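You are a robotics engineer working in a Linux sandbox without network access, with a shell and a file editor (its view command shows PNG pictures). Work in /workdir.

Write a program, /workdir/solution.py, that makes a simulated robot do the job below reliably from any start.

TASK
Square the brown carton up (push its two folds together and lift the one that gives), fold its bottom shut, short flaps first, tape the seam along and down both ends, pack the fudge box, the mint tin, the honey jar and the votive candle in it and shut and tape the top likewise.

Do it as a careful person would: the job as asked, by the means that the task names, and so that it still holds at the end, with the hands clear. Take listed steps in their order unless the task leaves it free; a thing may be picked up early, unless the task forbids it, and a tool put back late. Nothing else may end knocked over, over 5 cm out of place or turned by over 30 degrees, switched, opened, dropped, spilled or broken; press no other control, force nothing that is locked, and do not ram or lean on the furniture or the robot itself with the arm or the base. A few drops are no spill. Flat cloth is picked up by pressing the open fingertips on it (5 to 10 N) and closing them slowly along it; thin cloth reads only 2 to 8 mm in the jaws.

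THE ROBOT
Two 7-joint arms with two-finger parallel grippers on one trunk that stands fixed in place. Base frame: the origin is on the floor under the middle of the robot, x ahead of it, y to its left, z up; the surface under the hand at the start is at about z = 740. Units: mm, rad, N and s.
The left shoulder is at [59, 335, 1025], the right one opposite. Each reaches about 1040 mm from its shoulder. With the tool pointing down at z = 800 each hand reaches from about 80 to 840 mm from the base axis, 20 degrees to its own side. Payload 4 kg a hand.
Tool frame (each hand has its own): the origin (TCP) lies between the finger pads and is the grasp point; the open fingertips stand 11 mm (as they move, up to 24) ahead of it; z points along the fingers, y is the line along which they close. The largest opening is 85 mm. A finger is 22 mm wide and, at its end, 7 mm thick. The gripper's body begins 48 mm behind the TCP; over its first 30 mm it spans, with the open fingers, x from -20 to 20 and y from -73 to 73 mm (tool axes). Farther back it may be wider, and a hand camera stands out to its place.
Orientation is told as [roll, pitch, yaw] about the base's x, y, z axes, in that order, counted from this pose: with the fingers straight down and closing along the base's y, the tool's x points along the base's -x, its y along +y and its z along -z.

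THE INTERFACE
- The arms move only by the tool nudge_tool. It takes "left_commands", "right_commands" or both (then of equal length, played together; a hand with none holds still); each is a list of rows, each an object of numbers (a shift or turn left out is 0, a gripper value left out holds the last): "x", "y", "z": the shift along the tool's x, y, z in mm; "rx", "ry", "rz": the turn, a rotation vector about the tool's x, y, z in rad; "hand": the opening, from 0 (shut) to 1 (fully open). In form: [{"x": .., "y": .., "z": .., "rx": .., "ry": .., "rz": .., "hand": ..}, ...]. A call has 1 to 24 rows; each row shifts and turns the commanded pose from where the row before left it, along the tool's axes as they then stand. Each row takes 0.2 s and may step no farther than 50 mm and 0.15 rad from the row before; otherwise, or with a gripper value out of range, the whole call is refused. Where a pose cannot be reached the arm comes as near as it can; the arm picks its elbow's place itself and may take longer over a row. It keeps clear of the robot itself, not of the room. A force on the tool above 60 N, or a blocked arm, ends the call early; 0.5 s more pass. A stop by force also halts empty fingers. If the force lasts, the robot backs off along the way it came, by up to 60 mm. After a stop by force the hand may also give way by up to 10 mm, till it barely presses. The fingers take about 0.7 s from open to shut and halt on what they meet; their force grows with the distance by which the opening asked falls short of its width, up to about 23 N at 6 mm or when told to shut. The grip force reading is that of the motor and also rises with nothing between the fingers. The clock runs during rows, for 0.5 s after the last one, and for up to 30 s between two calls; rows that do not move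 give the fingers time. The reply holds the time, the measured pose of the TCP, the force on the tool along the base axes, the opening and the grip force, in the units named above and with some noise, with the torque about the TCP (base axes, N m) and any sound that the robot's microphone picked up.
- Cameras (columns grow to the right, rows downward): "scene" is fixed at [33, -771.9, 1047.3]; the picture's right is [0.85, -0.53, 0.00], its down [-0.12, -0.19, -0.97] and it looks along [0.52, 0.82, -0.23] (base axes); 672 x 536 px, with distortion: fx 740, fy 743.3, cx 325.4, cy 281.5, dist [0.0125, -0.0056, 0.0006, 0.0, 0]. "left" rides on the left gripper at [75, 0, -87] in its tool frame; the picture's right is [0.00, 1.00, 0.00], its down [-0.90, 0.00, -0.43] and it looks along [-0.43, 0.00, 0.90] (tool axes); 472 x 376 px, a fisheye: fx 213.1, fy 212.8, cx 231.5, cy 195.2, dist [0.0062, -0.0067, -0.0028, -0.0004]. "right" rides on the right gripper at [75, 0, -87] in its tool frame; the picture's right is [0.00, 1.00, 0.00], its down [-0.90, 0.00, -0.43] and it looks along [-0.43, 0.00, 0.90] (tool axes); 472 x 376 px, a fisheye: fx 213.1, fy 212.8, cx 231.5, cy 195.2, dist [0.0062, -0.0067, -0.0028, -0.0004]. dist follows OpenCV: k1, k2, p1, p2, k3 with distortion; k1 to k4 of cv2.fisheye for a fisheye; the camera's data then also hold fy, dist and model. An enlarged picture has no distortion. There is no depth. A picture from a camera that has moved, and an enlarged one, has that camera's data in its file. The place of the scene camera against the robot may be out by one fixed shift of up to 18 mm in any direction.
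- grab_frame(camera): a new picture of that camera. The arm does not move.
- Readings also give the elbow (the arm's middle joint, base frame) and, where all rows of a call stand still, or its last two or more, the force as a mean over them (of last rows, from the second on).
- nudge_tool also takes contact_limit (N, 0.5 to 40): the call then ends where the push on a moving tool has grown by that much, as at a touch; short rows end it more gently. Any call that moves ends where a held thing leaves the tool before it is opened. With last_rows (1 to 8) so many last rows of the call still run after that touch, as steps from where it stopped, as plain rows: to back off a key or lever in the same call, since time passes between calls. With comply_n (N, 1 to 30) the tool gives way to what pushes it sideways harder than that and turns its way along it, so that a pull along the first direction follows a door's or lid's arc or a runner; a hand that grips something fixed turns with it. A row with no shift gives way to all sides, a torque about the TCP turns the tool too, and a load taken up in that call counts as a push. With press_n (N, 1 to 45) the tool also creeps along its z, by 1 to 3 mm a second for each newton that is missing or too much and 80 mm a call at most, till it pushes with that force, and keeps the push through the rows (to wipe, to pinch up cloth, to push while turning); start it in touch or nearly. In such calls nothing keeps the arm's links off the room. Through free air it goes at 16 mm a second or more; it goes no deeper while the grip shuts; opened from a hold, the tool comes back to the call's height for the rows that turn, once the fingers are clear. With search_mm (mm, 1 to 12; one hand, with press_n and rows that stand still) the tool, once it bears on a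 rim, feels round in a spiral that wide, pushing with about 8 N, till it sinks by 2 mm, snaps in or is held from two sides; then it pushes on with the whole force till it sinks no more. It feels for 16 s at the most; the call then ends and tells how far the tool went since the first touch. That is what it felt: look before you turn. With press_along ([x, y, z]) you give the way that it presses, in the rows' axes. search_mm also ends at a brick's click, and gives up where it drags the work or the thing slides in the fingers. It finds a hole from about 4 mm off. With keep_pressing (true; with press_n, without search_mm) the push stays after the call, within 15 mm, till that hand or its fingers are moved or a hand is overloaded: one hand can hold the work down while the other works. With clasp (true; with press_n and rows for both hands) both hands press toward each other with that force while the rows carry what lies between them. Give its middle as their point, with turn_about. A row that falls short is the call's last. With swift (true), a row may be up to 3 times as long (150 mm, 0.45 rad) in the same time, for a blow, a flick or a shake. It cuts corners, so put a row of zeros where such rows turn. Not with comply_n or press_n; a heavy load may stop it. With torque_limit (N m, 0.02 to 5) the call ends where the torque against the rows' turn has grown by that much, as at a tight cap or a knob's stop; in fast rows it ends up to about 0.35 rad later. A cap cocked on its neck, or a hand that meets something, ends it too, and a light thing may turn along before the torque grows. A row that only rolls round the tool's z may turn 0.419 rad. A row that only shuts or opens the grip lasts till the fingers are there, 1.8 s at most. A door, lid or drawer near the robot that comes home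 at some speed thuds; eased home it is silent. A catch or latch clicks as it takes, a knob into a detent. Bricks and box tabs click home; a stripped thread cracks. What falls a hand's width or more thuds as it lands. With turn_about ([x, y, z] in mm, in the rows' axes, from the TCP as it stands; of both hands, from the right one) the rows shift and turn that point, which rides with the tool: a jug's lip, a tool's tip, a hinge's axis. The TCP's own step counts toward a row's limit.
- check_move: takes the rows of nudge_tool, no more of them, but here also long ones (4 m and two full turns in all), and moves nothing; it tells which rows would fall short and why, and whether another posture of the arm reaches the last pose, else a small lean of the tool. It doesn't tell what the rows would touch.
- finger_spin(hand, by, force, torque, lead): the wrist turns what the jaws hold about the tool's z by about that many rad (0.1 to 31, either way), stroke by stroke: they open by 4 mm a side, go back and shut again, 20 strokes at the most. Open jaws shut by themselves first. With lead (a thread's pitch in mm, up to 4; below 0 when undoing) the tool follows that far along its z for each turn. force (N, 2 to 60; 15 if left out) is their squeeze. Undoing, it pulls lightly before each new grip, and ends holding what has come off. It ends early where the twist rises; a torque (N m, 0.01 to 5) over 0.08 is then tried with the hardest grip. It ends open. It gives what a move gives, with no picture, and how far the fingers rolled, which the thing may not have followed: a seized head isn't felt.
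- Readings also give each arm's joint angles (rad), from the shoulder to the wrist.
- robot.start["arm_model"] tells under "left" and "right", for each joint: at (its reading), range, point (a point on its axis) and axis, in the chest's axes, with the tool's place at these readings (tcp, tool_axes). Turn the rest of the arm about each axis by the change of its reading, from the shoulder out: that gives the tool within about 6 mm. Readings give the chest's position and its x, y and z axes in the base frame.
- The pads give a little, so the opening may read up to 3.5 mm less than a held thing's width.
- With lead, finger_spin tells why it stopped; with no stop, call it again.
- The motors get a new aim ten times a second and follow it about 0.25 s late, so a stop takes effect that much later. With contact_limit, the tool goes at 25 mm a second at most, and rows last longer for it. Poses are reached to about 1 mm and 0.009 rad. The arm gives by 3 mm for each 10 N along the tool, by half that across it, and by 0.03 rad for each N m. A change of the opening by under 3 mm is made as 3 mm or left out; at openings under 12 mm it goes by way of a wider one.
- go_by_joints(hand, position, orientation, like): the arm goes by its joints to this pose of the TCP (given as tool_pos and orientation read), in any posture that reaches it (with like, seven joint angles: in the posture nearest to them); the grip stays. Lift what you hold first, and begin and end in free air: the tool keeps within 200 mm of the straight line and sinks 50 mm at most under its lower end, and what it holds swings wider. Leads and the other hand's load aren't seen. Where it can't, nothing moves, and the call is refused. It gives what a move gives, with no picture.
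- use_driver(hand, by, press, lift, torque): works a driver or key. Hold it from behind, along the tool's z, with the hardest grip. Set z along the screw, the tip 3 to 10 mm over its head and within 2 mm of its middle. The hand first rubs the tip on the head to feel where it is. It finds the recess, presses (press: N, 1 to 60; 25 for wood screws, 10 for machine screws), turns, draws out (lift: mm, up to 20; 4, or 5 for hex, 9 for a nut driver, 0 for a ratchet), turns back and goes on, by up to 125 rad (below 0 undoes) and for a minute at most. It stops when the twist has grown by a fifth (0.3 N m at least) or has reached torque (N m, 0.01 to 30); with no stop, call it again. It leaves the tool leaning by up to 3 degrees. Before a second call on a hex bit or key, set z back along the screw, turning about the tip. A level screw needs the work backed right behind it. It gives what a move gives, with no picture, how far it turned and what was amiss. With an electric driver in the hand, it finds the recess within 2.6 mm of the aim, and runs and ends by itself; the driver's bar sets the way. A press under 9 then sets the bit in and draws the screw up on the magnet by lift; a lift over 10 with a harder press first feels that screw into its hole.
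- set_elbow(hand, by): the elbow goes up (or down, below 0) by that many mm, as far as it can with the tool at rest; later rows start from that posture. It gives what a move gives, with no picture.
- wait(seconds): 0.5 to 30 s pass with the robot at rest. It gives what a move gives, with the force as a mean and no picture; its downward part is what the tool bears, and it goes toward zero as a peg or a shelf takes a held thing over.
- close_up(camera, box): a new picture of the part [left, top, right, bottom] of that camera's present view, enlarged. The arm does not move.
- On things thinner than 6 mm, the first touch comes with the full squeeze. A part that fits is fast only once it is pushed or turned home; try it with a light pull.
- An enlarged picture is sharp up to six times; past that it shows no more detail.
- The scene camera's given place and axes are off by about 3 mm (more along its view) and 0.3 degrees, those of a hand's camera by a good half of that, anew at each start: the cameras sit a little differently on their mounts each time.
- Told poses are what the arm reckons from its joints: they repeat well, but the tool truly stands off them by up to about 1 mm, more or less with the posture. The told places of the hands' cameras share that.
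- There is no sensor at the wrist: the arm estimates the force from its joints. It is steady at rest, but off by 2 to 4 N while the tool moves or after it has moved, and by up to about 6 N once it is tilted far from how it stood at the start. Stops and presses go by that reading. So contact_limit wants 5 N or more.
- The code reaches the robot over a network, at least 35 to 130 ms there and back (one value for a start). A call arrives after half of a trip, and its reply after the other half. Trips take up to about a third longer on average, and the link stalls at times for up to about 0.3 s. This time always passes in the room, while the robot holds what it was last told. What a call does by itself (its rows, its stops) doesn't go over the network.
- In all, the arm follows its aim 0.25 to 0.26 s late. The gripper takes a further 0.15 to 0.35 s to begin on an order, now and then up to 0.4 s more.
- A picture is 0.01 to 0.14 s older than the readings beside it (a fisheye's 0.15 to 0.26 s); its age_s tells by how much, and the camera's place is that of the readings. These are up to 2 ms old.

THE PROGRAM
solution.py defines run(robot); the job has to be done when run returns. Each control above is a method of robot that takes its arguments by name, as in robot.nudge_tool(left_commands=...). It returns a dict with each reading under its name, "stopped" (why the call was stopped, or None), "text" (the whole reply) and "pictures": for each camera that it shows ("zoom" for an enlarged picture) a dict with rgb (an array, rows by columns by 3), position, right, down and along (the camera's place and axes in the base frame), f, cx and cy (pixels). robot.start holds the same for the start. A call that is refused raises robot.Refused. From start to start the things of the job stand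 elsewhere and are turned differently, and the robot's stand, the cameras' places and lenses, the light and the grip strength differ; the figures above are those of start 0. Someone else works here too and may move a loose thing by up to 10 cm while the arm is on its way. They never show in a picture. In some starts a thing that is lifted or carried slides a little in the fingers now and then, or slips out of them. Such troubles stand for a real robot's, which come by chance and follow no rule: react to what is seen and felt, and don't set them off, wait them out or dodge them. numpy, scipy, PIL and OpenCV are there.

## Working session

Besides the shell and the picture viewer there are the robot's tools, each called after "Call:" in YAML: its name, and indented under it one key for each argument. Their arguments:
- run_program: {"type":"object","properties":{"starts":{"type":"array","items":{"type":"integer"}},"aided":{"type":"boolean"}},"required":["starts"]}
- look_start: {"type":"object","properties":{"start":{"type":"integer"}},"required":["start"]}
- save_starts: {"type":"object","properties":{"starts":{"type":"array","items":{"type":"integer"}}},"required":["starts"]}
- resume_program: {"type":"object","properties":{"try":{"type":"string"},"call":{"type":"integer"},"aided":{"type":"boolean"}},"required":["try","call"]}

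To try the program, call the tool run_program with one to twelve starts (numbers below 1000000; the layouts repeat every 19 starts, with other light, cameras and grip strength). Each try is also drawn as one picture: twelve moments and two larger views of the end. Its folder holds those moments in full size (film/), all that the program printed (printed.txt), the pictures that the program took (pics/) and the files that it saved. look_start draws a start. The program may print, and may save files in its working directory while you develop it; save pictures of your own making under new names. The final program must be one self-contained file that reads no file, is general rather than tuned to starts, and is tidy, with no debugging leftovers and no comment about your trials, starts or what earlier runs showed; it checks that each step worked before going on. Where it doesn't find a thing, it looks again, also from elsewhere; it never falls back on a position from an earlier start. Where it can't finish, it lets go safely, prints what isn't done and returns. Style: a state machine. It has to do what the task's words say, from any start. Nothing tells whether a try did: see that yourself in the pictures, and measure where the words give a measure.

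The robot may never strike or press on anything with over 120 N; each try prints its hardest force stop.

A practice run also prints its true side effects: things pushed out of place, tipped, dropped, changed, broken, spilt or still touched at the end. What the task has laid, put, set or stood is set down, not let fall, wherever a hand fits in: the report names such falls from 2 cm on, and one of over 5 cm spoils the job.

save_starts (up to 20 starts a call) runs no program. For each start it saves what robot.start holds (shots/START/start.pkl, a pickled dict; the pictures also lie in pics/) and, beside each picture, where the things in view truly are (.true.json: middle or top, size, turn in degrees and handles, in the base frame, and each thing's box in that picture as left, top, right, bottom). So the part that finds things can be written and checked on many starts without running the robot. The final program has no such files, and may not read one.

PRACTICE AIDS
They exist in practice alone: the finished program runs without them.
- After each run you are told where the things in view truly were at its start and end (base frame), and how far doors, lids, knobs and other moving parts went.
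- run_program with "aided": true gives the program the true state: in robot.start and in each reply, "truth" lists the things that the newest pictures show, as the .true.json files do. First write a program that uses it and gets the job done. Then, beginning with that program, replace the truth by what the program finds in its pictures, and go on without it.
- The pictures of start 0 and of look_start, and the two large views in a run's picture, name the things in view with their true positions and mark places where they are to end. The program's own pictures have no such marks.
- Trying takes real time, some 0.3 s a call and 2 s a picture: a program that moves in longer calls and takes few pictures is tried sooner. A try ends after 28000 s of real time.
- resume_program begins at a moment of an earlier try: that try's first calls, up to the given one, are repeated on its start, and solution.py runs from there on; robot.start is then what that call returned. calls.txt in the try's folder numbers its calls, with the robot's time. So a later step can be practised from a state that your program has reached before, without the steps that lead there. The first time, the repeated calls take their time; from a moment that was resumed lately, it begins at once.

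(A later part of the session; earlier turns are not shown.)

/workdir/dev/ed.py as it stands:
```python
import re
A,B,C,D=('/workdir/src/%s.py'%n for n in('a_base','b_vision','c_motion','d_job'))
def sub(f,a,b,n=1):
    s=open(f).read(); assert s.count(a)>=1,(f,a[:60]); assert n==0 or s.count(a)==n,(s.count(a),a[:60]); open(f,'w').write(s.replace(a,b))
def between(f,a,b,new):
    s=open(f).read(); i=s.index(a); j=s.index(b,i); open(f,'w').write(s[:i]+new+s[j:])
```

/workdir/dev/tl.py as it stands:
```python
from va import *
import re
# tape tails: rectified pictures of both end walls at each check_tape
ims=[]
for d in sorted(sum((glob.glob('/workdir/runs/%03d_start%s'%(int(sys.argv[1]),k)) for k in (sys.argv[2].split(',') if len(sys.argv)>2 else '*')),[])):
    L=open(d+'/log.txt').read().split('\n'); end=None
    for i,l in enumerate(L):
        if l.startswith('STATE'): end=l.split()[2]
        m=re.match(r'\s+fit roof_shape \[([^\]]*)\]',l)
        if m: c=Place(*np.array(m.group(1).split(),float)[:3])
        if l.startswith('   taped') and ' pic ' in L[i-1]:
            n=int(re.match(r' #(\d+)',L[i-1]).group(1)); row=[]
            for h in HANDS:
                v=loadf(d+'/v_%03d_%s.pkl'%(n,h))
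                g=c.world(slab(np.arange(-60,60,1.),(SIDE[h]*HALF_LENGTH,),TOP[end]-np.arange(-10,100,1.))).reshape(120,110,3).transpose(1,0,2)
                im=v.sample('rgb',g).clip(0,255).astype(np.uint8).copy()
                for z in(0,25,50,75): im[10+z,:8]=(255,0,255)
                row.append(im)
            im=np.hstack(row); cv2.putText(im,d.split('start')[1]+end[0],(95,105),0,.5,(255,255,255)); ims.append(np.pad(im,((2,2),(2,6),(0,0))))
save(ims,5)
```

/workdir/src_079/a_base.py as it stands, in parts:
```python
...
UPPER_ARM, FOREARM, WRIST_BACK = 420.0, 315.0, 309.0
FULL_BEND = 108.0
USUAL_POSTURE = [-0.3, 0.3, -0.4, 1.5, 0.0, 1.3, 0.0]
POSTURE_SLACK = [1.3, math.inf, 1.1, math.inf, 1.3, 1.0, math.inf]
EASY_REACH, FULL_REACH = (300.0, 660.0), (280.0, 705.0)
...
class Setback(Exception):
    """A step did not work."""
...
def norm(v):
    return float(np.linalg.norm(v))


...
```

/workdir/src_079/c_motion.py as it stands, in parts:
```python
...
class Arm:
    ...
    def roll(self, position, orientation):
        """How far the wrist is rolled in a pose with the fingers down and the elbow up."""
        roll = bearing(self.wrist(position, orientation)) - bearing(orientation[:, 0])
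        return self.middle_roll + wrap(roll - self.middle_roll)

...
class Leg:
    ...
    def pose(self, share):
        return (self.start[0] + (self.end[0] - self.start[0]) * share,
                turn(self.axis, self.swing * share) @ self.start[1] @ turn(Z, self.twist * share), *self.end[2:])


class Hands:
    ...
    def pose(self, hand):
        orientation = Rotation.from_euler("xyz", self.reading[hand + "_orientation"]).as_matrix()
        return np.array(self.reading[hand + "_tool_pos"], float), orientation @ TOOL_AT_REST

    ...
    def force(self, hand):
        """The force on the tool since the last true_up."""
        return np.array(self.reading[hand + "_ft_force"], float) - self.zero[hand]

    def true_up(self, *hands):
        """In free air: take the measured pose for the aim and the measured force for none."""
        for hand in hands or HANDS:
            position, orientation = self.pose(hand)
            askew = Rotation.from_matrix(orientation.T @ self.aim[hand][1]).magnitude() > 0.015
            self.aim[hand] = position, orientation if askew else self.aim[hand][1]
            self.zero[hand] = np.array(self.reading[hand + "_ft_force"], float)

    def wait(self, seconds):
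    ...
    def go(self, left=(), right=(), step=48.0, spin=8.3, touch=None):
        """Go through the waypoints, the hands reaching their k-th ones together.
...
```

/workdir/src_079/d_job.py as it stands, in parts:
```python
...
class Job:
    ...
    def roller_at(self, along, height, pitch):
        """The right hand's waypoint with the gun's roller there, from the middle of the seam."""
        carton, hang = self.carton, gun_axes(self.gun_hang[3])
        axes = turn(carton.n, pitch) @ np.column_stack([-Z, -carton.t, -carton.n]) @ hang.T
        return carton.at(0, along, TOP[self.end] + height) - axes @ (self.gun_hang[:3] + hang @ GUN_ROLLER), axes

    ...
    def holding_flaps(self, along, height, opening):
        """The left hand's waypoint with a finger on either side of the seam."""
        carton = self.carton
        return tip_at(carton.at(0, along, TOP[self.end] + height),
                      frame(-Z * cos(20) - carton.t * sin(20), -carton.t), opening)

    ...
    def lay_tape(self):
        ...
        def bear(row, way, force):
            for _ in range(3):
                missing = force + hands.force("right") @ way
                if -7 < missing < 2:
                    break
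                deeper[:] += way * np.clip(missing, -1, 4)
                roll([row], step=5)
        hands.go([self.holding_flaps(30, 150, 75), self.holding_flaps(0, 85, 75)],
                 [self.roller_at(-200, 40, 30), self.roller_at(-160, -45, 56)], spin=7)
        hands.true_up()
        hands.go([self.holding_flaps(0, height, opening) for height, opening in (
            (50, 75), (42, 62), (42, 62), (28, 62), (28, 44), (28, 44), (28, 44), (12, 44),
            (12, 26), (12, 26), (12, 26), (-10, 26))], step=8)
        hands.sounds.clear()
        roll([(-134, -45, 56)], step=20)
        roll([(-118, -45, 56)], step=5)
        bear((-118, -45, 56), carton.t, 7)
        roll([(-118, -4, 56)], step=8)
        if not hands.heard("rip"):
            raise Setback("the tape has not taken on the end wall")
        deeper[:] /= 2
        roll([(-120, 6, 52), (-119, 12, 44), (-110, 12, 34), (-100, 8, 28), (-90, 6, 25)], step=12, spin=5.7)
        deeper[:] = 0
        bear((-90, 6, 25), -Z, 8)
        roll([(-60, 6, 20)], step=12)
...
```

```bash
cd /workdir/runs/080_start123; grep -n "STATE" log.txt | tail -8; awk '/STATE tape top/{f=1} f' log.txt | grep -A1 "lay_tape" | cut -c1-200 | tail -60
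```

```text
355:STATE pack top call 292 carton [ 415.7 -169.2   -0.1] station [ 420. -170.    0.]
386:STATE pack top call 322 carton [ 417.4 -169.4   -0.1] station [ 420. -170.    0.]
387:STATE fold_short top call 322 carton [ 417.4 -169.4   -0.1] station [ 420. -170.    0.]
398:STATE fold_long top call 333 carton [ 414.3 -168.3   -0.5] station [ 420. -170.    0.]
412:STATE spot_gun top call 347 carton [ 410.4 -168.2    1.9] station [ 420. -170.    0.]
424:STATE tape top call 350 carton [ 410.4 -168.2    1.9] station [ 420. -170.    0.]
501:STATE check_tape top call 411 carton [ 414.3 -168.8    2.2] station [ 420. -170.    0.]
520:STATE finish top call 425 carton [ 410.8 -168.2    2.2] station [ 420. -170.    0.]
 #373 t685 lay_tape:1583  L F[-1 -1 0] e[-0 -0 1] g75 q[0.4 0.8 -0.9 1.4 0.5 0.9 0.3] E[333 232 1330] R F[-0 3 -2] e[-0 0 -1] g22 q[-1.4 0.9 -0.4 1.9 -0.9 1.1 1.5] E[95 -643 1304] 
 #374 t689 lay_tape:1586  L F[-0 1 2] e[1 -0 26] g26 q[0.4 0.8 -0.8 1.5 0.5 0.8 0.3] E[346 220 1313]  
    TXT stopped in row 18 (left hand): the held thing left the tool; the commanded pose is now the measured one
 #376 t692 lay_tape:1586  L F[-1 4 20] e[1 -1 11] g27 q[0.4 0.8 -0.8 1.5 0.6 0.7 0.3] E[350 217 1308] R F[0 -1 1] e[0 0 0] g22 q[-1.4 0.9 -0.4 1.9 -0.9 1.1 1.5] E[96 -644 1302] 
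 #377 t693 lay_tape:1590  R F[-1 -2 1] e[-0 0 1] g22 q[-1.4 0.8 -0.4 2.0 -0.9 1.1 1.5] E[96 -638 1310] 
 #378 t694 lay_tape:1591  R F[2 -8 1] e[0 -5 0] g22 q[-1.4 0.8 -0.4 2.0 -1.0 1.0 1.6] E[95 -632 1315]  
    TXT heard: rip
 #379 t696 lay_tape:1593  R F[-1 -6 -0] e[-0 -3 -0] g22 q[-1.4 0.7 -0.4 2.0 -1.0 1.1 1.5] E[89 -601 1346]  
    TXT heard: rip
 #380 t700 lay_tape:1597  R F[0 -3 9] e[-0 0 2] g22 q[-1.4 -0.1 -0.5 2.3 -1.1 1.0 1.4] E[49 -306 1445]  
    TXT heard: rip
 #381 t701 lay_tape:1600  R F[1 -2 9] e[-0 0 2] g22 q[-1.4 -0.3 -0.6 2.3 -1.2 1.0 1.3] E[31 -225 1431]  
    TXT heard: rip
 #382 t704 lay_tape:1601  L F[-2 0 0] e[-0 0 -2] g0 q[-0.2 1.4 -1.4 1.3 0.4 1.1 1.4] E[468 412 1086] 
 #383 t706 lay_tape:1602  L F[-1 1 0] e[-0 0 -2] g0 q[-0.2 1.6 -1.6 1.3 0.6 1.1 1.3] E[472 417 1038] 
 #384 t708 lay_tape:1603  R F[1 -1 8] e[-0 1 1] g22 q[-0.9 -0.2 -0.2 2.4 -1.1 0.9 1.2] E[-2 -264 1436]  
    TXT right hand out of reach, approached as far as the arm can: row 1
 #385 t709 lay_tape:1604  L F[-4 5 23] e[-0 0 11] g0 q[-0.2 1.6 -1.6 1.3 0.6 1.1 1.3] E[471 419 1027] 
 #386 t711 lay_tape:1606  R F[-0 -3 10] e[-0 1 2] g22 q[-0.8 -0.4 -0.5 2.4 -1.1 0.7 0.9] E[-58 -214 1412]  
    TXT heard: rip, rip
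 #387 t712 lay_tape:1608  R F[-0 -3 9] e[-0 1 2] g22 q[-0.6 -0.4 -0.4 2.4 -1.0 0.6 0.8] E[-66 -243 1417]  
    TXT right hand out of reach, approached as far as the arm can: row 1
 #388 t714 lay_tape:1606  R F[1 -3 8] e[0 0 3] g22 q[-0.7 -0.5 -0.7 2.3 -0.9 0.6 0.5] E[-90 -208 1398]  
    TXT heard: rip
 #389 t716 lay_tape:1608  R F[-1 -3 7] e[-0 1 2] g22 q[-0.2 -0.3 -0.4 2.3 -0.3 0.4 -0.1] E[-79 -315 1422]  
    TXT right hand out of reach, approached as far as the arm can: row 1
 #390 t718 lay_tape:1608  R F[-0 -1 7] e[-1 1 2] g22 q[0.3 -0.3 -0.1 2.3 0.3 0.4 -0.7] E[-56 -375 1427]  
    TXT right hand out of reach, approached as far as the arm can: row 1
 #391 t720 lay_tape:1610  R F[1 -4 9] e[0 1 2] g22 q[0.1 -0.2 -0.6 2.2 0.6 0.5 -1.1] E[-28 -341 1436]  
    TXT heard: rip
 #392 t720 lay_tape:1611  R F[1 -4 10] e[-0 1 2] g22 q[0.1 -0.2 -0.6 2.2 0.6 0.5 -1.1] E[-28 -341 1436]  
    TXT right hand out of reach, approached as far as the arm can: row 1
 #393 t723 lay_tape:1610  R F[2 -4 3] e[-1 1 -1] g22 q[0.7 0.6 -0.9 1.6 1.2 1.7 -1.6] E[233 -196 1384]  
    TXT heard: rip
 #394 t725 lay_tape:1611  R F[2 -4 2] e[-0 0 -1] g22 q[1.0 0.4 -0.4 1.6 1.0 1.5 -1.5] E[158 -189 1409]  
    TXT right hand out of reach, approached as far as the arm can: row 1
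 #395 t726 lay_tape:1611  R F[2 -4 2] e[0 0 -1] g22 q[1.0 0.4 -0.4 1.6 1.0 1.5 -1.5] E[158 -189 1409]  
    TXT right hand out of reach, approached as far as the arm can: row 1
 #396 t729 lay_tape:1612  R F[2 -3 2] e[0 0 0] g22 q[1.2 0.9 -0.3 1.1 1.1 1.8 -1.2] E[174 -29 1296] 
 #397 t731 lay_tape:1615  R F[1 2 3] e[-1 4 1] g23 q[1.2 0.9 -0.3 1.2 1.1 1.8 -1.3] E[177 -22 1286]  
    TXT heard: rip
 #398 t732 lay_tape:1616  R F[-0 2 3] e[-1 3 1] g24 q[1.2 0.9 -0.3 1.2 1.1 1.8 -1.3] E[178 -24 1289] 
 #399 t732 lay_tape:1616  R F[1 3 4] e[-1 5 2] g24 q[1.2 0.9 -0.3 1.2 1.1 1.8 -1.3] E[177 -27 1292]  
    TXT heard: snap
 #400 t734 lay_tape:1618  R F[0 3 4] e[-1 4 1] g24 q[1.2 0.9 -0.3 1.2 1.1 1.7 -1.3] E[180 -19 1282] 
 #401 t736 lay_tape:1619  R F[2 -0 4] e[0 1 2] g23 q[1.0 0.6 -0.4 1.6 1.1 1.4 -1.6] E[175 -144 1384] 
 #402 t738 lay_tape:1620  R F[2 -4 1] e[1 0 -0] g22 q[1.1 0.6 -0.4 1.5 1.0 1.5 -1.5] E[175 -125 1374] 
 #403 t741 lay_tape:1621  R F[-1 -1 2] e[-0 -0 0] g22 q[0.8 -0.6 0.5 2.0 0.4 0.9 -0.4] E[-92 -490 1383] 
 #404 t742 lay_tape:1622  L F[-0 -1 -2] e[-0 1 -2] g0 q[-0.2 1.5 -1.6 1.3 0.6 1.2 1.2] E[470 416 1070] 
 #405 t744 carry_gun:1503  R F[-1 -4 2] e[1 -0 -0] g22 q[2.1 -0.6 1.9 1.0 0.6 1.9 0.0] E[178 -515 1384] 
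```

```bash
cd /workdir/dev; python3 tl.py 080; cat dbg.py
```

```text
# ======== development harness (not part of the solution)
import pickle, base64, traceback
np.set_printoptions(precision=1, suppress=True, linewidth=200)
_F=[]
def log(*a):
    if not _F: _F.append(open('log.txt','w'))
    print(*a,file=_F[0],flush=True)
class _Spy:
    def __init__(s,r): s.r=r; s.start=r.start; s.Refused=r.Refused; s.n=CALL; s.last=r.start; s.job=None; s.P={}; s.K=set()
    def __getattr__(s,name):
        def f(**kw):
            s.n+=1; r=getattr(s.r,name)(**kw); s.last=r
            if name=='check_move': pass
            elif name!='grab_frame': s.line(name,r,kw)
            else: s.seen(r,kw['camera'])
            return r
        return f
    def things(s,r):
        t=r.get('truth') or []; t=t['things'] if isinstance(t,dict) else t
        return {x['name'].replace('brown carton ','').replace(' flap',''):x for x in t}
    def carton(s,T):
        c=T.get('brown carton')
        if not c: return ''
        out=''
        if 'left wall' in T and 'right wall' in T:
            m=(np.array(T['left wall']['centre'])+T['right wall']['centre'])/2; out='C(%.0f %.0f %.0f)'%tuple(m)
        out+=' y%d t%d '%(c['yaw']+90,c['tilt'])
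        e=s.job.end[0]
        return out+' '.join('%s=%d'%(''.join(w[0] for w in n.split()),x['now']) for n,x in sorted(T.items()) if 'now' in x and (n=='right wall' or n.split()[1][0]==e and abs(x['now'])>=1))
    def line(s,name,r,kw):
        fr=[f for f in traceback.extract_stack() if f.name in vars(Job) and f.name not in('run','step')]
        H=s.job.hands; out=''
        for n,x in s.things(r).items():
            if n in('fudge box','mint tin','honey jar','votive candle','green tape gun','leaflet'):
                c=np.array(x['centre'],float); o=s.P.get(n); held=[h for h in HANDS if H.load[h] and H.load[h] in n]
                if held:
                    p,R=np.array(r[held[0]+'_tool_pos']),Rotation.from_euler('xyz',r[held[0]+'_orientation']).as_matrix()@np.diag([-1.,1,-1]); c=R.T@(c-p); key=n+' held'; o=s.P.get(key); s.P.pop(n,None)
                    if o is None or norm(c-o)>3: log('    HELD',n,c,'tilt',x.get('tilt')); s.P[key]=c
                else:
                    s.P.pop(n+' held',None)
                    if o is None and c[2]<800 and n in s.K or o is not None and norm(c-o)>3: log('    MOVED' if o is not None else '    LAID',n,o,c,'yaw',x.get('yaw'),'tilt',x.get('tilt'))
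                    if o is None or norm(c-o)>3: s.P[n]=c
                    s.K.add(n)
        for h in HANDS:
            if h+'_commands' in kw or kw.get('hand')==h:
                out+=' %s F[%.0f %.0f %.0f] e[%.0f %.0f %.0f] g%.0f q[%s] E[%.0f %.0f %.0f]'%(h[0].upper(),*(np.array(r[h+'_ft_force'])-H.zero[h]),*(np.array(r[h+'_tool_pos'])-H.aim[h][0]),r[h+'_width'],' '.join('%.1f'%v for v in r[h+'_joint angles']),*r[h+'_elbow'])
        txt=[l for l in r['text'].split('\n') if not l.startswith(('time_s','left_','right_','chest','left joints','right joints','stops so far'))]
        if out or txt: log(' #%d t%.0f %s:%d'%(s.n,r['time_s'],fr[-1].name if fr else '',fr[-1].lineno if fr else 0),out,s.carton(s.things(r)) if TRUTH else '',*['\n    TXT '+t[:300] for t in txt])
    def seen(s,r,cam): s.T=s.things(r); log(' #%d pic %s'%(s.n,cam),s.carton(s.T))
_fit=fit
def fit(views,shape,values,*a,**k):
    r=_fit(views,shape,values,*a,**k); nm=shape.__qualname__.split('.')[0]
    log('   fit',nm,r.values,'s%.2f'%r.support,'d',r.doubt)
    if DRAW:
        for v in views:
            im=(v.picture['rgb']*(0.6+0.4*v.layers['seen'][...,None])).astype(np.uint8); im=cv2.resize(im,None,fx=1.5,fy=1.5); ps=shape(*r.values)
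            for (pts,_),(i,j,sh,n) in zip(ps,silhouette(v,ps)):
                for u,w in v.project(pts[i]*(1-sh)+pts[j]*sh): cv2.circle(im,(int((u+.5)*1.5),int((w+.5)*1.5)),0,(255,0,255),1)
            _N[0]+=1; cv2.imwrite('fit_%03d_%s.jpg'%(_N[0],nm),im[...,::-1])
    return r
_N=[0]
_look=Hands.look
def _lk(self,*hs):
    V=_look(self,*hs)
    for h,v in zip(hs,V): pickle.dump((dict(v.picture),self.table[h],*self.pose(h),self.opening(h),{x:self.pose(x) for x in HANDS},getattr(self.robot,'T',None)),open('v_%03d_%s.pkl'%(self.robot.n,h),'wb'))
    return V
Hands.look=_lk
def run(robot):
    spy=_Spy(robot); job=spy.job=Job(spy)
    first=[None]
    if BLOB:
        d=pickle.loads(base64.b64decode(BLOB)); first[0]=d.pop('_state'); h=d.pop('_hands')
        dec=lambda v:Place(*v[1]) if isinstance(v,tuple) and v and isinstance(v[0],str) and v[0]=='P' else {k:dec(x) for k,x in v.items()} if isinstance(v,dict) else v
        job.__dict__.update(dec(d)); job.gun_hold=Hold(*job.gun_hold); first[0]='spot_gun' if first[0]=='tape' else first[0]; job.hands.table=h['table']; job.hands.load=h['load']
    def wrap_state(state):
        step=getattr(job,state)
        def st():
            if first[0]:
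                nxt,first[0]=first[0],None; return nxt
            enc=lambda v:('P',v.values) if isinstance(v,Place) else tuple(v) if isinstance(v,Hold) else {k:enc(x) for k,x in v.items()} if isinstance(v,dict) else v
            d=enc({k:v for k,v in job.__dict__.items() if k not in('robot','hands') and not callable(v)}); d['_state']=state; d['_hands']=dict(table=job.hands.table,load=job.hands.load)
            pickle.dump(d,open('ck_%03d_%s.pkl'%(spy.n,state),'wb'))
            log('STATE',state,job.end,'call',spy.n,'carton',np.array(job.carton.values),'station',job.station and np.array(job.station.values))
            if STOP==state+':'+job.end: return None
            try: return step()
            except Exception as e: log('SETBACK',repr(e)); raise
        setattr(job,state,st)
    for name in 'survey reassess square_up stand_up fold_short fold_long tape seek_gun spot_gun topple_gun flip_gun stand_back check_tape turn_over check_open pack seek_good drag_good finish'.split(): wrap_state(name)
    job.run()

_ts=taped_share
def taped_share(*a):
    r=_ts(*a); log('   taped %.2f'%r); return r

_ci=colour_inside
def colour_inside(*a):
    r=_ci(*a); log('   inside %.2f'%r); return r
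_legs=Hands.legs
def _lg(self,hand,way):
    L=_legs(self,hand,way)
    for l in L:
        if abs(l.twist)>181: log('   LONG',hand,'%.0f'%l.twist)
    return L
Hands.legs=_lg
_ut=Hands.go_by_joints
def _u(self,hand,*a): log('   UNTWIST',hand,self.reading[hand+'_joint angles']); _ut(self,hand,*a)
Hands.go_by_joints=_u

_rp=Job.pick
def _pick(self,good):
    h,y=self.choose_grasp(good); log('   ROOM',good.name,h,'%.0f %.1f'%(y,self.room_to_pick(good,self.all_but(good),y)),np.array(self.goods[good.name].values)); return _rp(self,good)
Job.pick=_pick
```

View /workdir/pics/m.png

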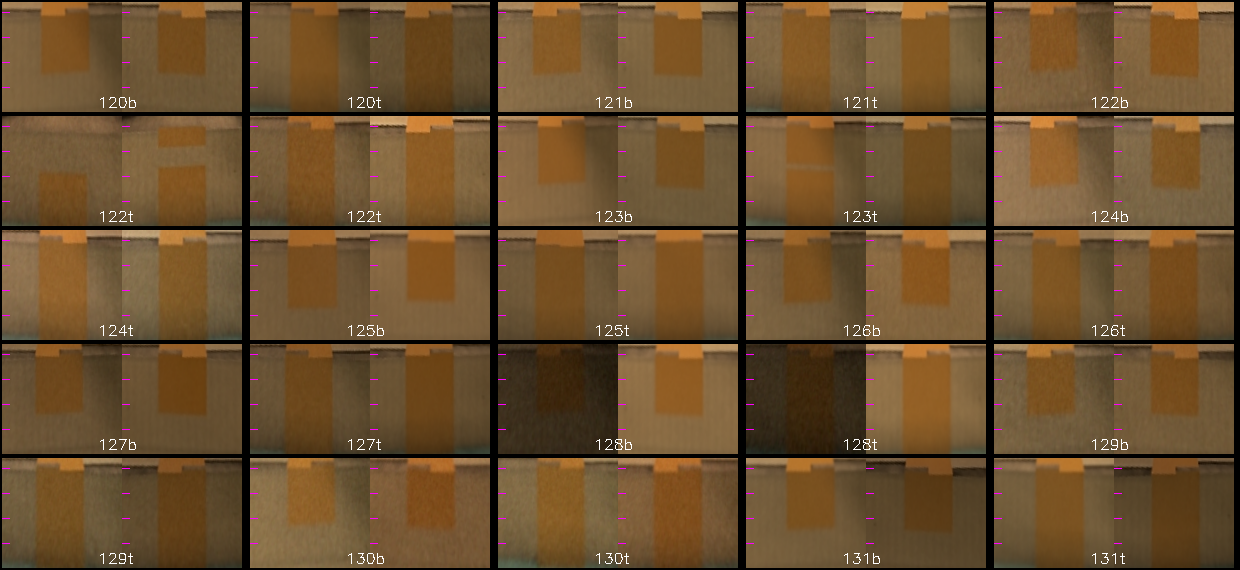

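```bash
cd /workdir/dev; cat > e81.py <<'EOF'
from ed import *
sub(A,"FULL_BEND = 108.0\n","FULL_BEND = 108.0\nGIVE_PER_NEWTON = 0.7\n")
sub(C,'''    def true_up(self, *hands):''','''    def push(self, hand, way):
        """How hard the tool presses that way, by the force reading or by how far the arm has given."""
        given = (self.aim[hand][0] - self.pose(hand)[0]) @ way
        return max(-self.force(hand) @ way, given / GIVE_PER_NEWTON)

    def true_up(self, *hands):''')
sub(D,'''                missing = force + hands.force("right") @ way
''','''                missing = force - hands.push("right", way)
''')
sub(D,'''                roll([row], step=5)
        hands.go([self.holding_flaps(30, 150, 75), self.holding_flaps(0, 85, 75)],
                 [self.roller_at(-200, 40, 30), self.roller_at(-160, -45, 56)], spin=7)
        hands.true_up()
''','''                roll([row], step=5)

        def check_free():
            if norm(hands.force("right")) > 10:
                raise Setback("the gun has met something on its way to the carton")
        hands.go([self.holding_flaps(30, 150, 75), self.holding_flaps(0, 85, 75)],
                 [self.roller_at(-200, 40, 30), self.roller_at(-160, -45, 56)], spin=7)
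        check_free()
        hands.true_up()
''')
sub(D,'''        roll([(-134, -45, 56)], step=20)
''','''        roll([(-134, -45, 56)], step=20)
        check_free()
''')
EOF
python3 e81.py; cd ..; ls runs/080_start122/ck_* runs/080_start123/ck_* | grep -i "tape\|spot"; cat dev/b.py
```

```text
runs/080_start122/ck_077_spot_gun.pkl
runs/080_start122/ck_080_tape.pkl
runs/080_start122/ck_136_check_tape.pkl
runs/080_start122/ck_298_spot_gun.pkl
runs/080_start122/ck_301_tape.pkl
runs/080_start122/ck_322_spot_gun.pkl
runs/080_start122/ck_345_spot_gun.pkl
runs/080_start122/ck_351_tape.pkl
runs/080_start122/ck_417_check_tape.pkl
runs/080_start122/ck_438_spot_gun.pkl
runs/080_start122/ck_444_tape.pkl
runs/080_start122/ck_488_spot_gun.pkl
runs/080_start122/ck_491_tape.pkl
runs/080_start122/ck_548_check_tape.pkl
runs/080_start123/ck_074_spot_gun.pkl
runs/080_start123/ck_077_tape.pkl
runs/080_start123/ck_137_check_tape.pkl
runs/080_start123/ck_347_spot_gun.pkl
runs/080_start123/ck_350_tape.pkl
runs/080_start123/ck_411_check_tape.pkl
import sys,base64,glob
# b.py [stop=state:end] [from=run:start:call] [final]
o=dict(a.split('=') if '=' in a else (a,1) for a in sys.argv[1:])
src=''.join(open(f).read() for f in sorted(glob.glob('/workdir/src/*.py')))
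if 'final' not in o:
    blob,call=None,0
    if 'from' in o:
        r,k,c=o['from'].split(':'); call=int(c); f=glob.glob('/workdir/runs/%03d_start%s/ck_%03d_*.pkl'%(int(r),k,call))[-1]; print('resume',f.split('/')[-2:],call)
        blob=base64.b64encode(open(f,'rb').read()).decode()
    src+='\nBLOB=%r\nCALL=%d\nSTOP=%r\nDRAW=True\nTRUTH=True\n'%(blob,call,o.get('stop'))+open('/workdir/dev/dbg.py').read()
    if 'x' in o: src+=open('/workdir/dev/'+o['x']).read()
open('/workdir/solution.py','w').write(src); compile(src,'solution.py','exec')
```

```bash
cd /workdir; python3 dev/b.py from=80:123:347
```

```text
resume ['080_start123', 'ck_347_spot_gun.pkl'] 347
```

Call:
resume_program:
  try: "080_start123"
  call: 347

```text
start 123: the program ran to its end; ended at 791 s after 78 calls; force stops 0; side effects: none; picture: runs/081_start123/film.png
truly, at the start (base frame, mm): brown carton middle [566.0, 84.0, 742.0], turned -95.0 degrees; fudge box middle [519.0, 400.0, 755.0], turned -129.0 degrees; brown carton inside top [522.0, 88.0, 818.0], turned -95.0 degrees; mint tin middle [371.0, 146.0, 752.0], turned 138.0 degrees; honey jar middle [661.0, 246.0, 761.0], turned 72.0 degrees; votive candle middle [583.0, 252.0, 759.0], turned 179.0 degrees; brown carton back bottom flap middle [465.0, -58.0, 751.0], turned to 0.0 degrees (shut 90.0, open 0.0); brown carton right bottom flap middle [466.0, -94.0, 744.0], turned to -0.0 degrees (shut 90.0, open 0.0); brown carton back wall middle [554.0, -66.0, 751.0], turned to 178.0 degrees (shut 90.0, open 0.0); brown carton left bottom flap middle [484.0, 126.0, 748.0], turned to 0.0 degrees (shut 90.0, open 0.0); brown carton back top flap middle [642.0, -73.0, 751.0], turned to 0.0 degrees (shut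 90.0, open 0.0); brown carton left wall middle [569.0, 119.0, 748.0], turned to 2.0 degrees (shut 90.0, open 0.0); brown carton front bottom flap middle [478.0, 91.0, 742.0], turned to 0.0 degrees (shut 90.0, open 0.0); brown carton left top flap middle [654.0, 112.0, 748.0], turned to 0.0 degrees (shut 90.0, open 0.0); brown carton front top flap middle [655.0, 77.0, 742.0], turned to 0.0 degrees (shut 90.0, open 0.0); leaflet middle [809.0, -126.0, 873.0], turned -90.0 degrees
truly, at the end (base frame, mm): brown carton middle [490.0, -162.0, 792.0], turned -88.0 degrees; brown carton right top flap middle [415.0, -242.0, 839.0], turned to 90.6 degrees (shut 90.0, open 0.0); brown carton left top flap middle [413.0, -95.0, 838.0], turned to 91.2 degrees (shut 90.0, open 0.0); brown carton left wall middle [409.0, -57.0, 792.0], turned to 87.4 degrees (shut 90.0, open 0.0); green tape gun middle [534.0, -406.0, 769.0], turned 24.0 degrees; brown carton right wall middle [418.0, -280.0, 792.0], turned to 87.4 degrees (shut 90.0, open 0.0); brown carton back top flap middle [375.0, -173.0, 843.0], turned to 90.2 degrees (shut 90.0, open 0.0); brown carton front top flap middle [452.0, -164.0, 843.0], turned to 90.3 degrees (shut 90.0, open 0.0)
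truly, parts that move: brown carton back bottom flap turns from 90 (shut) to 0 (open) degrees: 0 at the start, 0 to 90.4 on the way, 90 at the end; brown carton right bottom flap turns from 90 (shut) to 0 (open) degrees: -0 at the start, -0 to 152.3 on the way, 89.7 at the end; brown carton back wall turns from 90 (shut) to 0 (open) degrees: 178 at the start, 45 to 178 on the way, 92.6 at the end; brown carton left bottom flap turns from 90 (shut) to 0 (open) degrees: 0 at the start, 0 to 151.8 on the way, 89.7 at the end; brown carton back top flap turns from 90 (shut) to 0 (open) degrees: 0 at the start, -0.1 to 90.3 on the way, 90.2 at the end; brown carton left wall turns from 90 (shut) to 0 (open) degrees: 2 at the start, 2 to 135 on the way, 87.4 at the end; brown carton front bottom flap turns from 90 (shut) to 0 (open) degrees: 0 at the start, 0 to 90.4 on the way, 90 at the end; brown carton left top flap turns from 90 (shut) to 0 (open) degrees: 0 at the start, 0 to 151.6 on the way, 91.2 at the end
The carton is packed and taped.
```

```bash
cd /workdir; grep -A1 "lay_tape" runs/081_start123/log.txt | cut -c1-150 | tail -22; cd dev; python3 tl.py 081; cd ..; python3 dev/b.py from=80:122:345
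```

```text
    TXT right hand out of reach, approached as far as the arm can: row 1
 #391 t719 lay_tape:1620  R F[-1 -1 9] e[1 1 7] g22 q[0.2 -0.3 -0.1 2.3 0.2 0.3 -0.6] E[-59 -366 1427]  
    TXT right hand out of reach, approached as far as the arm can: row 1
 #392 t720 lay_tape:1622  R F[0 -3 10] e[1 1 7] g22 q[-0.1 -0.2 -0.8 2.2 0.5 0.5 -1.1] E[-41 -325 1433]  
    TXT heard: rip
 #393 t722 lay_tape:1623  R F[2 -1 7] e[1 1 7] g22 q[0.4 -0.2 -0.3 2.2 0.8 0.6 -1.4] E[-5 -367 1439]  
    TXT right hand out of reach, approached as far as the arm can: row 1
 #394 t725 lay_tape:1622  R F[1 -2 10] e[1 -1 6] g22 q[0.9 0.5 -0.6 1.6 1.1 1.5 -1.5] E[182 -189 1402]  
    TXT heard: rip
 #395 t727 lay_tape:1623  R F[2 -2 8] e[0 -1 6] g22 q[1.0 0.4 -0.4 1.6 1.0 1.5 -1.5] E[158 -185 1408]  
    TXT right hand out of reach, approached as far as the arm can: row 1
 #396 t730 lay_tape:1624  R F[3 -2 -1] e[3 -1 3] g22 q[1.2 0.9 -0.3 1.2 1.1 1.8 -1.2] E[175 -30 1297] 
 #397 t732 lay_tape:1627  R F[2 3 -0] e[0 2 3] g24 q[1.2 0.9 -0.3 1.2 1.1 1.8 -1.3] E[178 -22 1286]  
    TXT heard: rip, rip
 #398 t733 lay_tape:1628  R F[1 3 -1] e[1 3 3] g24 q[1.2 0.9 -0.3 1.2 1.1 1.8 -1.3] E[178 -23 1287] 
 #399 t734 lay_tape:1630  R F[1 3 1] e[1 2 3] g24 q[1.2 0.9 -0.3 1.2 1.1 1.7 -1.3] E[180 -15 1277]  
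    TXT heard: snap, rip, snap
 #400 t737 lay_tape:1631  R F[1 2 1] e[1 0 4] g23 q[1.0 0.6 -0.4 1.6 1.1 1.4 -1.6] E[176 -140 1382] 
 #401 t738 lay_tape:1632  R F[0 -1 -2] e[2 -1 3] g22 q[1.1 0.6 -0.4 1.5 1.0 1.5 -1.5] E[175 -123 1372] 
 #402 t742 lay_tape:1633  R F[0 -2 -1] e[2 -2 2] g22 q[0.8 -0.6 0.5 2.0 0.4 0.8 -0.4] E[-90 -491 1383] 
 #403 t743 lay_tape:1634  L F[0 1 -1] e[-0 0 1] g0 q[-0.2 1.5 -1.6 1.3 0.6 1.2 1.2] E[470 416 1068] 
 #404 t745 carry_gun:1509  R F[0 -2 0] e[2 -1 1] g22 q[2.1 -0.6 1.9 1.0 0.5 1.9 0.0] E[179 -512 1385] 
resume ['080_start122', 'ck_345_spot_gun.pkl'] 345
```

View /workdir/pics/m.png

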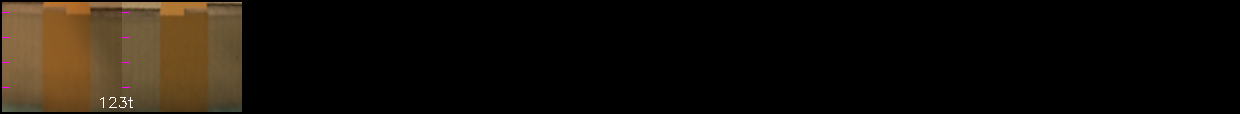

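Call:
resume_program:
  try: "080_start122"
  call: 345

```text
start 122: the program ran to its end; ended at 952 s after 165 calls; force stops 0; side effects: none; picture: runs/082_start122/film.png
truly, at the start (base frame, mm): brown carton middle [385.0, -75.0, 742.0], turned -90.0 degrees; fudge box middle [570.0, 153.0, 755.0], turned -160.0 degrees; brown carton inside top [340.0, -75.0, 818.0], turned -90.0 degrees; mint tin middle [381.0, 174.0, 752.0], turned -168.0 degrees; honey jar middle [494.0, 275.0, 761.0], turned 158.0 degrees; votive candle middle [243.0, 197.0, 759.0], turned -108.0 degrees; brown carton left top flap middle [470.0, -40.0, 748.0], turned to 0.0 degrees (shut 90.0, open 0.0); brown carton front top flap middle [474.0, -75.0, 742.0], turned to 0.0 degrees (shut 90.0, open 0.0); brown carton left wall middle [385.0, -40.0, 748.0], turned to 2.0 degrees (shut 90.0, open 0.0); brown carton back top flap middle [474.0, -225.0, 751.0], turned to 0.0 degrees (shut 90.0, open 0.0); brown carton back wall middle [385.0, -225.0, 751.0], turned to 178.0 degrees (shut 90.0, open 0.0); brown carton left bottom flap middle [300.0, -40.0, 748.0], turned to 0.0 degrees (shut 90.0, open 0.0); brown carton front bottom flap middle [296.0, -75.0, 742.0], turned to 0.0 degrees (shut 90.0, open 0.0); leaflet middle [729.0, -150.0, 873.0], turned -90.0 degrees; brown carton back bottom flap middle [296.0, -225.0, 751.0], turned to 0.0 degrees (shut 90.0, open 0.0)
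truly, at the end (base frame, mm): brown carton middle [517.0, -198.0, 792.0], turned -90.0 degrees; green tape gun middle [485.0, -480.0, 769.0], turned 9.0 degrees; brown carton right top flap middle [439.0, -275.0, 839.0], turned to 90.5 degrees (shut 90.0, open 0.0); brown carton left top flap middle [442.0, -127.0, 838.0], turned to 91.7 degrees (shut 90.0, open 0.0); brown carton right wall middle [440.0, -313.0, 792.0], turned to 87.5 degrees (shut 90.0, open 0.0); brown carton left wall middle [440.0, -89.0, 792.0], turned to 87.5 degrees (shut 90.0, open 0.0); brown carton back top flap middle [402.0, -204.0, 843.0], turned to 90.2 degrees (shut 90.0, open 0.0); brown carton front top flap middle [479.0, -198.0, 843.0], turned to 90.3 degrees (shut 90.0, open 0.0)
truly, parts that move: brown carton left top flap turns from 90 (shut) to 0 (open) degrees: 0 at the start, 0 to 152.7 on the way, 91.7 at the end; brown carton front top flap turns from 90 (shut) to 0 (open) degrees: 0 at the start, 0 to 90.4 on the way, 90.3 at the end; brown carton left wall turns from 90 (shut) to 0 (open) degrees: 2 at the start, 2 to 135 on the way, 87.5 at the end; brown carton back top flap turns from 90 (shut) to 0 (open) degrees: 0 at the start, 0 to 90.4 on the way, 90.2 at the end; brown carton back wall turns from 90 (shut) to 0 (open) degrees: 178 at the start, 45 to 178 on the way, 92.5 at the end; brown carton left bottom flap turns from 90 (shut) to 0 (open) degrees: 0 at the start, 0 to 152 on the way, 89.7 at the end; brown carton front bottom flap turns from 90 (shut) to 0 (open) degrees: 0 at the start, 0 to 90.4 on the way, 90 at the end; brown carton back bottom flap turns from 90 (shut) to 0 (open) degrees: 0 at the start, 0 to 90.4 on the way, 90 at the end
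tape (top): the gun has met something on its way to the carton
tape (top): the carton has been pushed off its station
The carton is packed and taped.
```

```bash
cd /workdir; grep -A1 "lay_tape\|measure_gun" runs/081_start123/log.txt | sed 's/q\[[^]]*\] E\[[^]]*\]//g' | cut -c1-170 | head -44; echo; grep -v "^   fit" runs/082_start122/log.txt | sed 's/q\[[^]]*\] E\[[^]]*\]//g' | cut -c1-170 | sed -n 18,62p
```

```text
 #370 t680 measure_gun:1547  L F[-1 0 1] e[1 -1 0] g85  R F[-4 1 -5] e[-1 -1 -0] g22  
 #372 pic left 
--
 #373 t686 lay_tape:1593  L F[-1 -0 0] e[-0 0 0] g75  R F[2 1 0] e[-1 0 -0] g22  
 #374 t690 lay_tape:1597  L F[-1 4 19] e[1 -0 11] g27  
 #375 t691 lay_tape:1601  R F[0 -2 -1] e[-0 0 1] g22  
 #376 t693 lay_tape:1603  R F[1 -8 -2] e[0 -5 0] g22   
    TXT heard: rip
 #377 t694 lay_tape:1605  R F[1 -4 -3] e[-0 -3 -0] g23   
    TXT heard: rip
 #378 t698 lay_tape:1609  R F[1 -2 2] e[-1 -1 2] g22   
    TXT heard: rip, rip
 #379 t699 lay_tape:1611  R F[0 -2 6] e[-0 -1 3] g22  
 #380 t700 lay_tape:1611  R F[0 -2 9] e[-0 -1 5] g22  
 #381 t702 lay_tape:1612  R F[1 -1 10] e[0 -2 5] g22   
    TXT heard: rip
 #382 t704 lay_tape:1613  L F[-1 1 2] e[0 0 -1] g0  
 #383 t706 lay_tape:1614  L F[-0 0 1] e[-0 0 0] g0  
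 #384 t707 lay_tape:1615  R F[-0 -1 9] e[0 -2 5] g22   
    TXT right hand out of reach, approached as far as the arm can: row 1
 #385 t708 lay_tape:1616  L F[-2 3 20] e[0 1 11] g0  
 #386 t710 lay_tape:1618  R F[1 -3 10] e[1 -2 6] g22   
    TXT heard: rip
 #387 t712 lay_tape:1620  R F[1 -3 9] e[1 -1 6] g22   
    TXT right hand out of reach, approached as far as the arm can: row 1
 #388 t713 lay_tape:1620  R F[1 -3 9] e[1 -1 6] g22   
    TXT right hand out of reach, approached as far as the arm can: row 1
 #389 t714 lay_tape:1618  R F[0 -2 11] e[1 -1 7] g22   
    TXT heard: rip
 #390 t718 lay_tape:1620  R F[-1 -1 9] e[1 1 7] g22   
    TXT right hand out of reach, approached as far as the arm can: row 1
 #391 t719 lay_tape:1620  R F[-1 -1 9] e[1 1 7] g22   
    TXT right hand out of reach, approached as far as the arm can: row 1
 #392 t720 lay_tape:1622  R F[0 -3 10] e[1 1 7] g22   
    TXT heard: rip
 #393 t722 lay_tape:1623  R F[2 -1 7] e[1 1 7] g22   
    TXT right hand out of reach, approached as far as the arm can: row 1
 #394 t725 lay_tape:1622  R F[1 -2 10] e[1 -1 6] g22   
    TXT heard: rip
 #395 t727 lay_tape:1623  R F[2 -2 8] e[0 -1 6] g22   
    TXT right hand out of reach, approached as far as the arm can: row 1
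 #396 t730 lay_tape:1624  R F[3 -2 -1] e[3 -1 3] g22  
 #397 t732 lay_tape:1627  R F[2 3 -0] e[0 2 3] g24   
    TXT heard: rip, rip

 #366 t678 tip_gun:1504  L F[-1 -2 -2] e[-1 -0 -1] g0  
 #367 t683 swing_gun_clear:1387  R F[-1 0 -4] e[-1 -0 -1] g22  
 #368 t685 see_carton:1073  L F[-1 -0 1] e[-0 0 -0] g0  
 #370 pic left 
 #371 t689 measure_gun:1547  L F[-2 -2 -2] e[-1 0 -1] g85  R F[0 1 -3] e[-1 -0 -1] g22  
 #373 pic left 
 #374 t694 lay_tape:1593  L F[1 0 1] e[-1 -0 1] g75  R F[0 -2 11] e[2 -1 3] g24  
SETBACK Setback('the gun has met something on its way to the carton')
 #376 t698 rise:995  R F[-0 0 -2] e[2 6 -2] g22  
 #377 t699 rise:995  L F[2 0 1] e[-0 0 1] g75  
 #378 t700 rise:995  R F[0 -0 -2] e[0 -0 -1] g22  
 #379 t703 carry_gun:1509  R F[0 -1 -1] e[0 -1 -0] g22  
 #380 t708 return_gun:1527  R F[-1 -2 1] e[-0 0 -0] g22  
 #381 t710 return_gun:1527  R F[-1 -1 4] e[-0 0 1] g22  
 #382 t713 return_gun:1528  R F[-4 -2 13] e[-1 1 3] g22  
 #383 t715 return_gun:1530  R F[-1 -0 4] e[-1 1 3] g56  
 #385 t718 return_gun:1531  R F[0 -1 4] e[-1 -0 -0] g56  
STATE spot_gun top call 385 carton [ 445.7 -199.7    1.6] station [ 440. -200.    0.]
 #386 t722 spot_gun:1397  L F[2 1 1] e[1 0 0] g85  R F[-1 -1 4] e[-1 1 0] g56  
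 #388 pic right 
 #389 t725 spot_gun:1397  L F[2 1 1] e[1 0 0] g85  R F[-2 -1 4] e[-1 0 -0] g56  
 #391 pic right 
STATE tape top call 391 carton [ 445.7 -199.7    1.6] station [ 440. -200.    0.]
 #392 t728 take_gun:1484  R F[-1 -2 5] e[-1 0 -0] g56  
 #393 t733 feel_down:1471  R F[-1 1 -1] e[0 1 -1] g56  
 #395 pic right 
 #396 t736 feel_down:1471  R F[-1 1 1] e[0 1 -0] g56  
 #398 pic right 
 #399 t739 shut_on_gun:1476  R F[-3 2 2] e[-0 0 -0] g22  
 #401 t742 take_gun:1491  R F[1 0 -4] e[0 -0 0] g22  
 #402 t744 take_gun:1492  R F[1 1 -6] e[0 -1 -0] g22  
 #403 t747 tip_gun:1501  R F[-0 0 -4] e[1 -1 0] g22  
 #404 t750 tip_gun:1502  L F[-1 -3 -2] e[-2 -0 1] g0  
 #405 t753 tip_gun:1503  L F[-2 4 4] e[-2 1 4] g0  
 #406 t754 tip_gun:1504  L F[-1 -1 -2] e[-2 -0 0] g0  
 #407 t758 swing_gun_clear:1387  R F[1 1 -3] e[1 -2 0] g22  
 #408 t760 see_carton:1073  L F[-2 0 0] e[-1 1 0] g0  
 #410 pic left 
SETBACK Setback('the carton has been pushed off its station')
 #412 t764 rise:995  R F[1 -1 -4] e[0 0 0] g22  
 #413 t765 rise:995  L F[-0 0 -0] e[-0 -0 0] g0  
 #414 t766 rise:995  R F[1 -1 -4] e[0 0 0] g22  
 #415 t766 carry_gun:1509  R F[1 1 -3] e[-0 0 0] g22  
 #416 t772 return_gun:1527  R F[1 1 -4] e[-1 0 -2] g22  
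 #417 t773 return_gun:1527  R F[-1 -1 -3] e[-1 -1 -1] g22  
```

```bash
cd /workdir; rm -rf src; cp -r src_079 src; cd dev; cat > e82.py <<'EOF'
from ed import *
sub(C,'''    def true_up(self, *hands):''','''    def tare(self, hand):
        self.zero[hand] = np.array(self.reading[hand + "_ft_force"], float)

    def true_up(self, *hands):''')
sub(C,'''else self.aim[hand][1]
            self.zero[hand] = np.array(self.reading[hand + "_ft_force"], float)
''','''else self.aim[hand][1]
            self.tare(hand)
''')
sub(C,"The force on the tool since the last true_up.","The force on the tool since it was last tared.")
sub(D,'''                roll([row], step=5)
        hands.go([self.holding_flaps(30, 150, 75), self.holding_flaps(0, 85, 75)],
                 [self.roller_at(-200, 40, 30), self.roller_at(-160, -45, 56)], spin=7)
        hands.true_up()
''','''                roll([row], step=5)

        def check_free():
            if norm(hands.force("right")) > 10:
                raise Setback("the gun has met something on its way to the carton")
        hands.go([self.holding_flaps(30, 150, 75), self.holding_flaps(0, 85, 75)],
                 [self.roller_at(-200, 40, 30), self.roller_at(-160, -45, 56)], spin=7)
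        check_free()
        hands.true_up()
''')
sub(D,'''        roll([(-134, -45, 56)], step=20)
''','''        roll([(-134, -45, 56)], step=20)
        check_free()
''')
sub(D,'''        hands.sounds.clear()
        roll([(116, -8, -50)''','''        hands.sounds.clear()
        hands.tare("right")
        roll([(116, -8, -50)''')
EOF
python3 e82.py; cd ..; diff -r src_079 src; python3 dev/b.py
```

```text
diff -r src_079/c_motion.py src/c_motion.py
82c82
<         """The force on the tool since the last true_up."""
---
>         """The force on the tool since it was last tared."""
84a85,87
>     def tare(self, hand):
>         self.zero[hand] = np.array(self.reading[hand + "_ft_force"], float)
> 
91c94
<             self.zero[hand] = np.array(self.reading[hand + "_ft_force"], float)
---
>             self.tare(hand)
diff -r src_079/d_job.py src/d_job.py
673a674,677
> 
>         def check_free():
>             if norm(hands.force("right")) > 10:
>                 raise Setback("the gun has met something on its way to the carton")
675a680
>         check_free()
681a687
>         check_free()
705a712
>         hands.tare("right")
```

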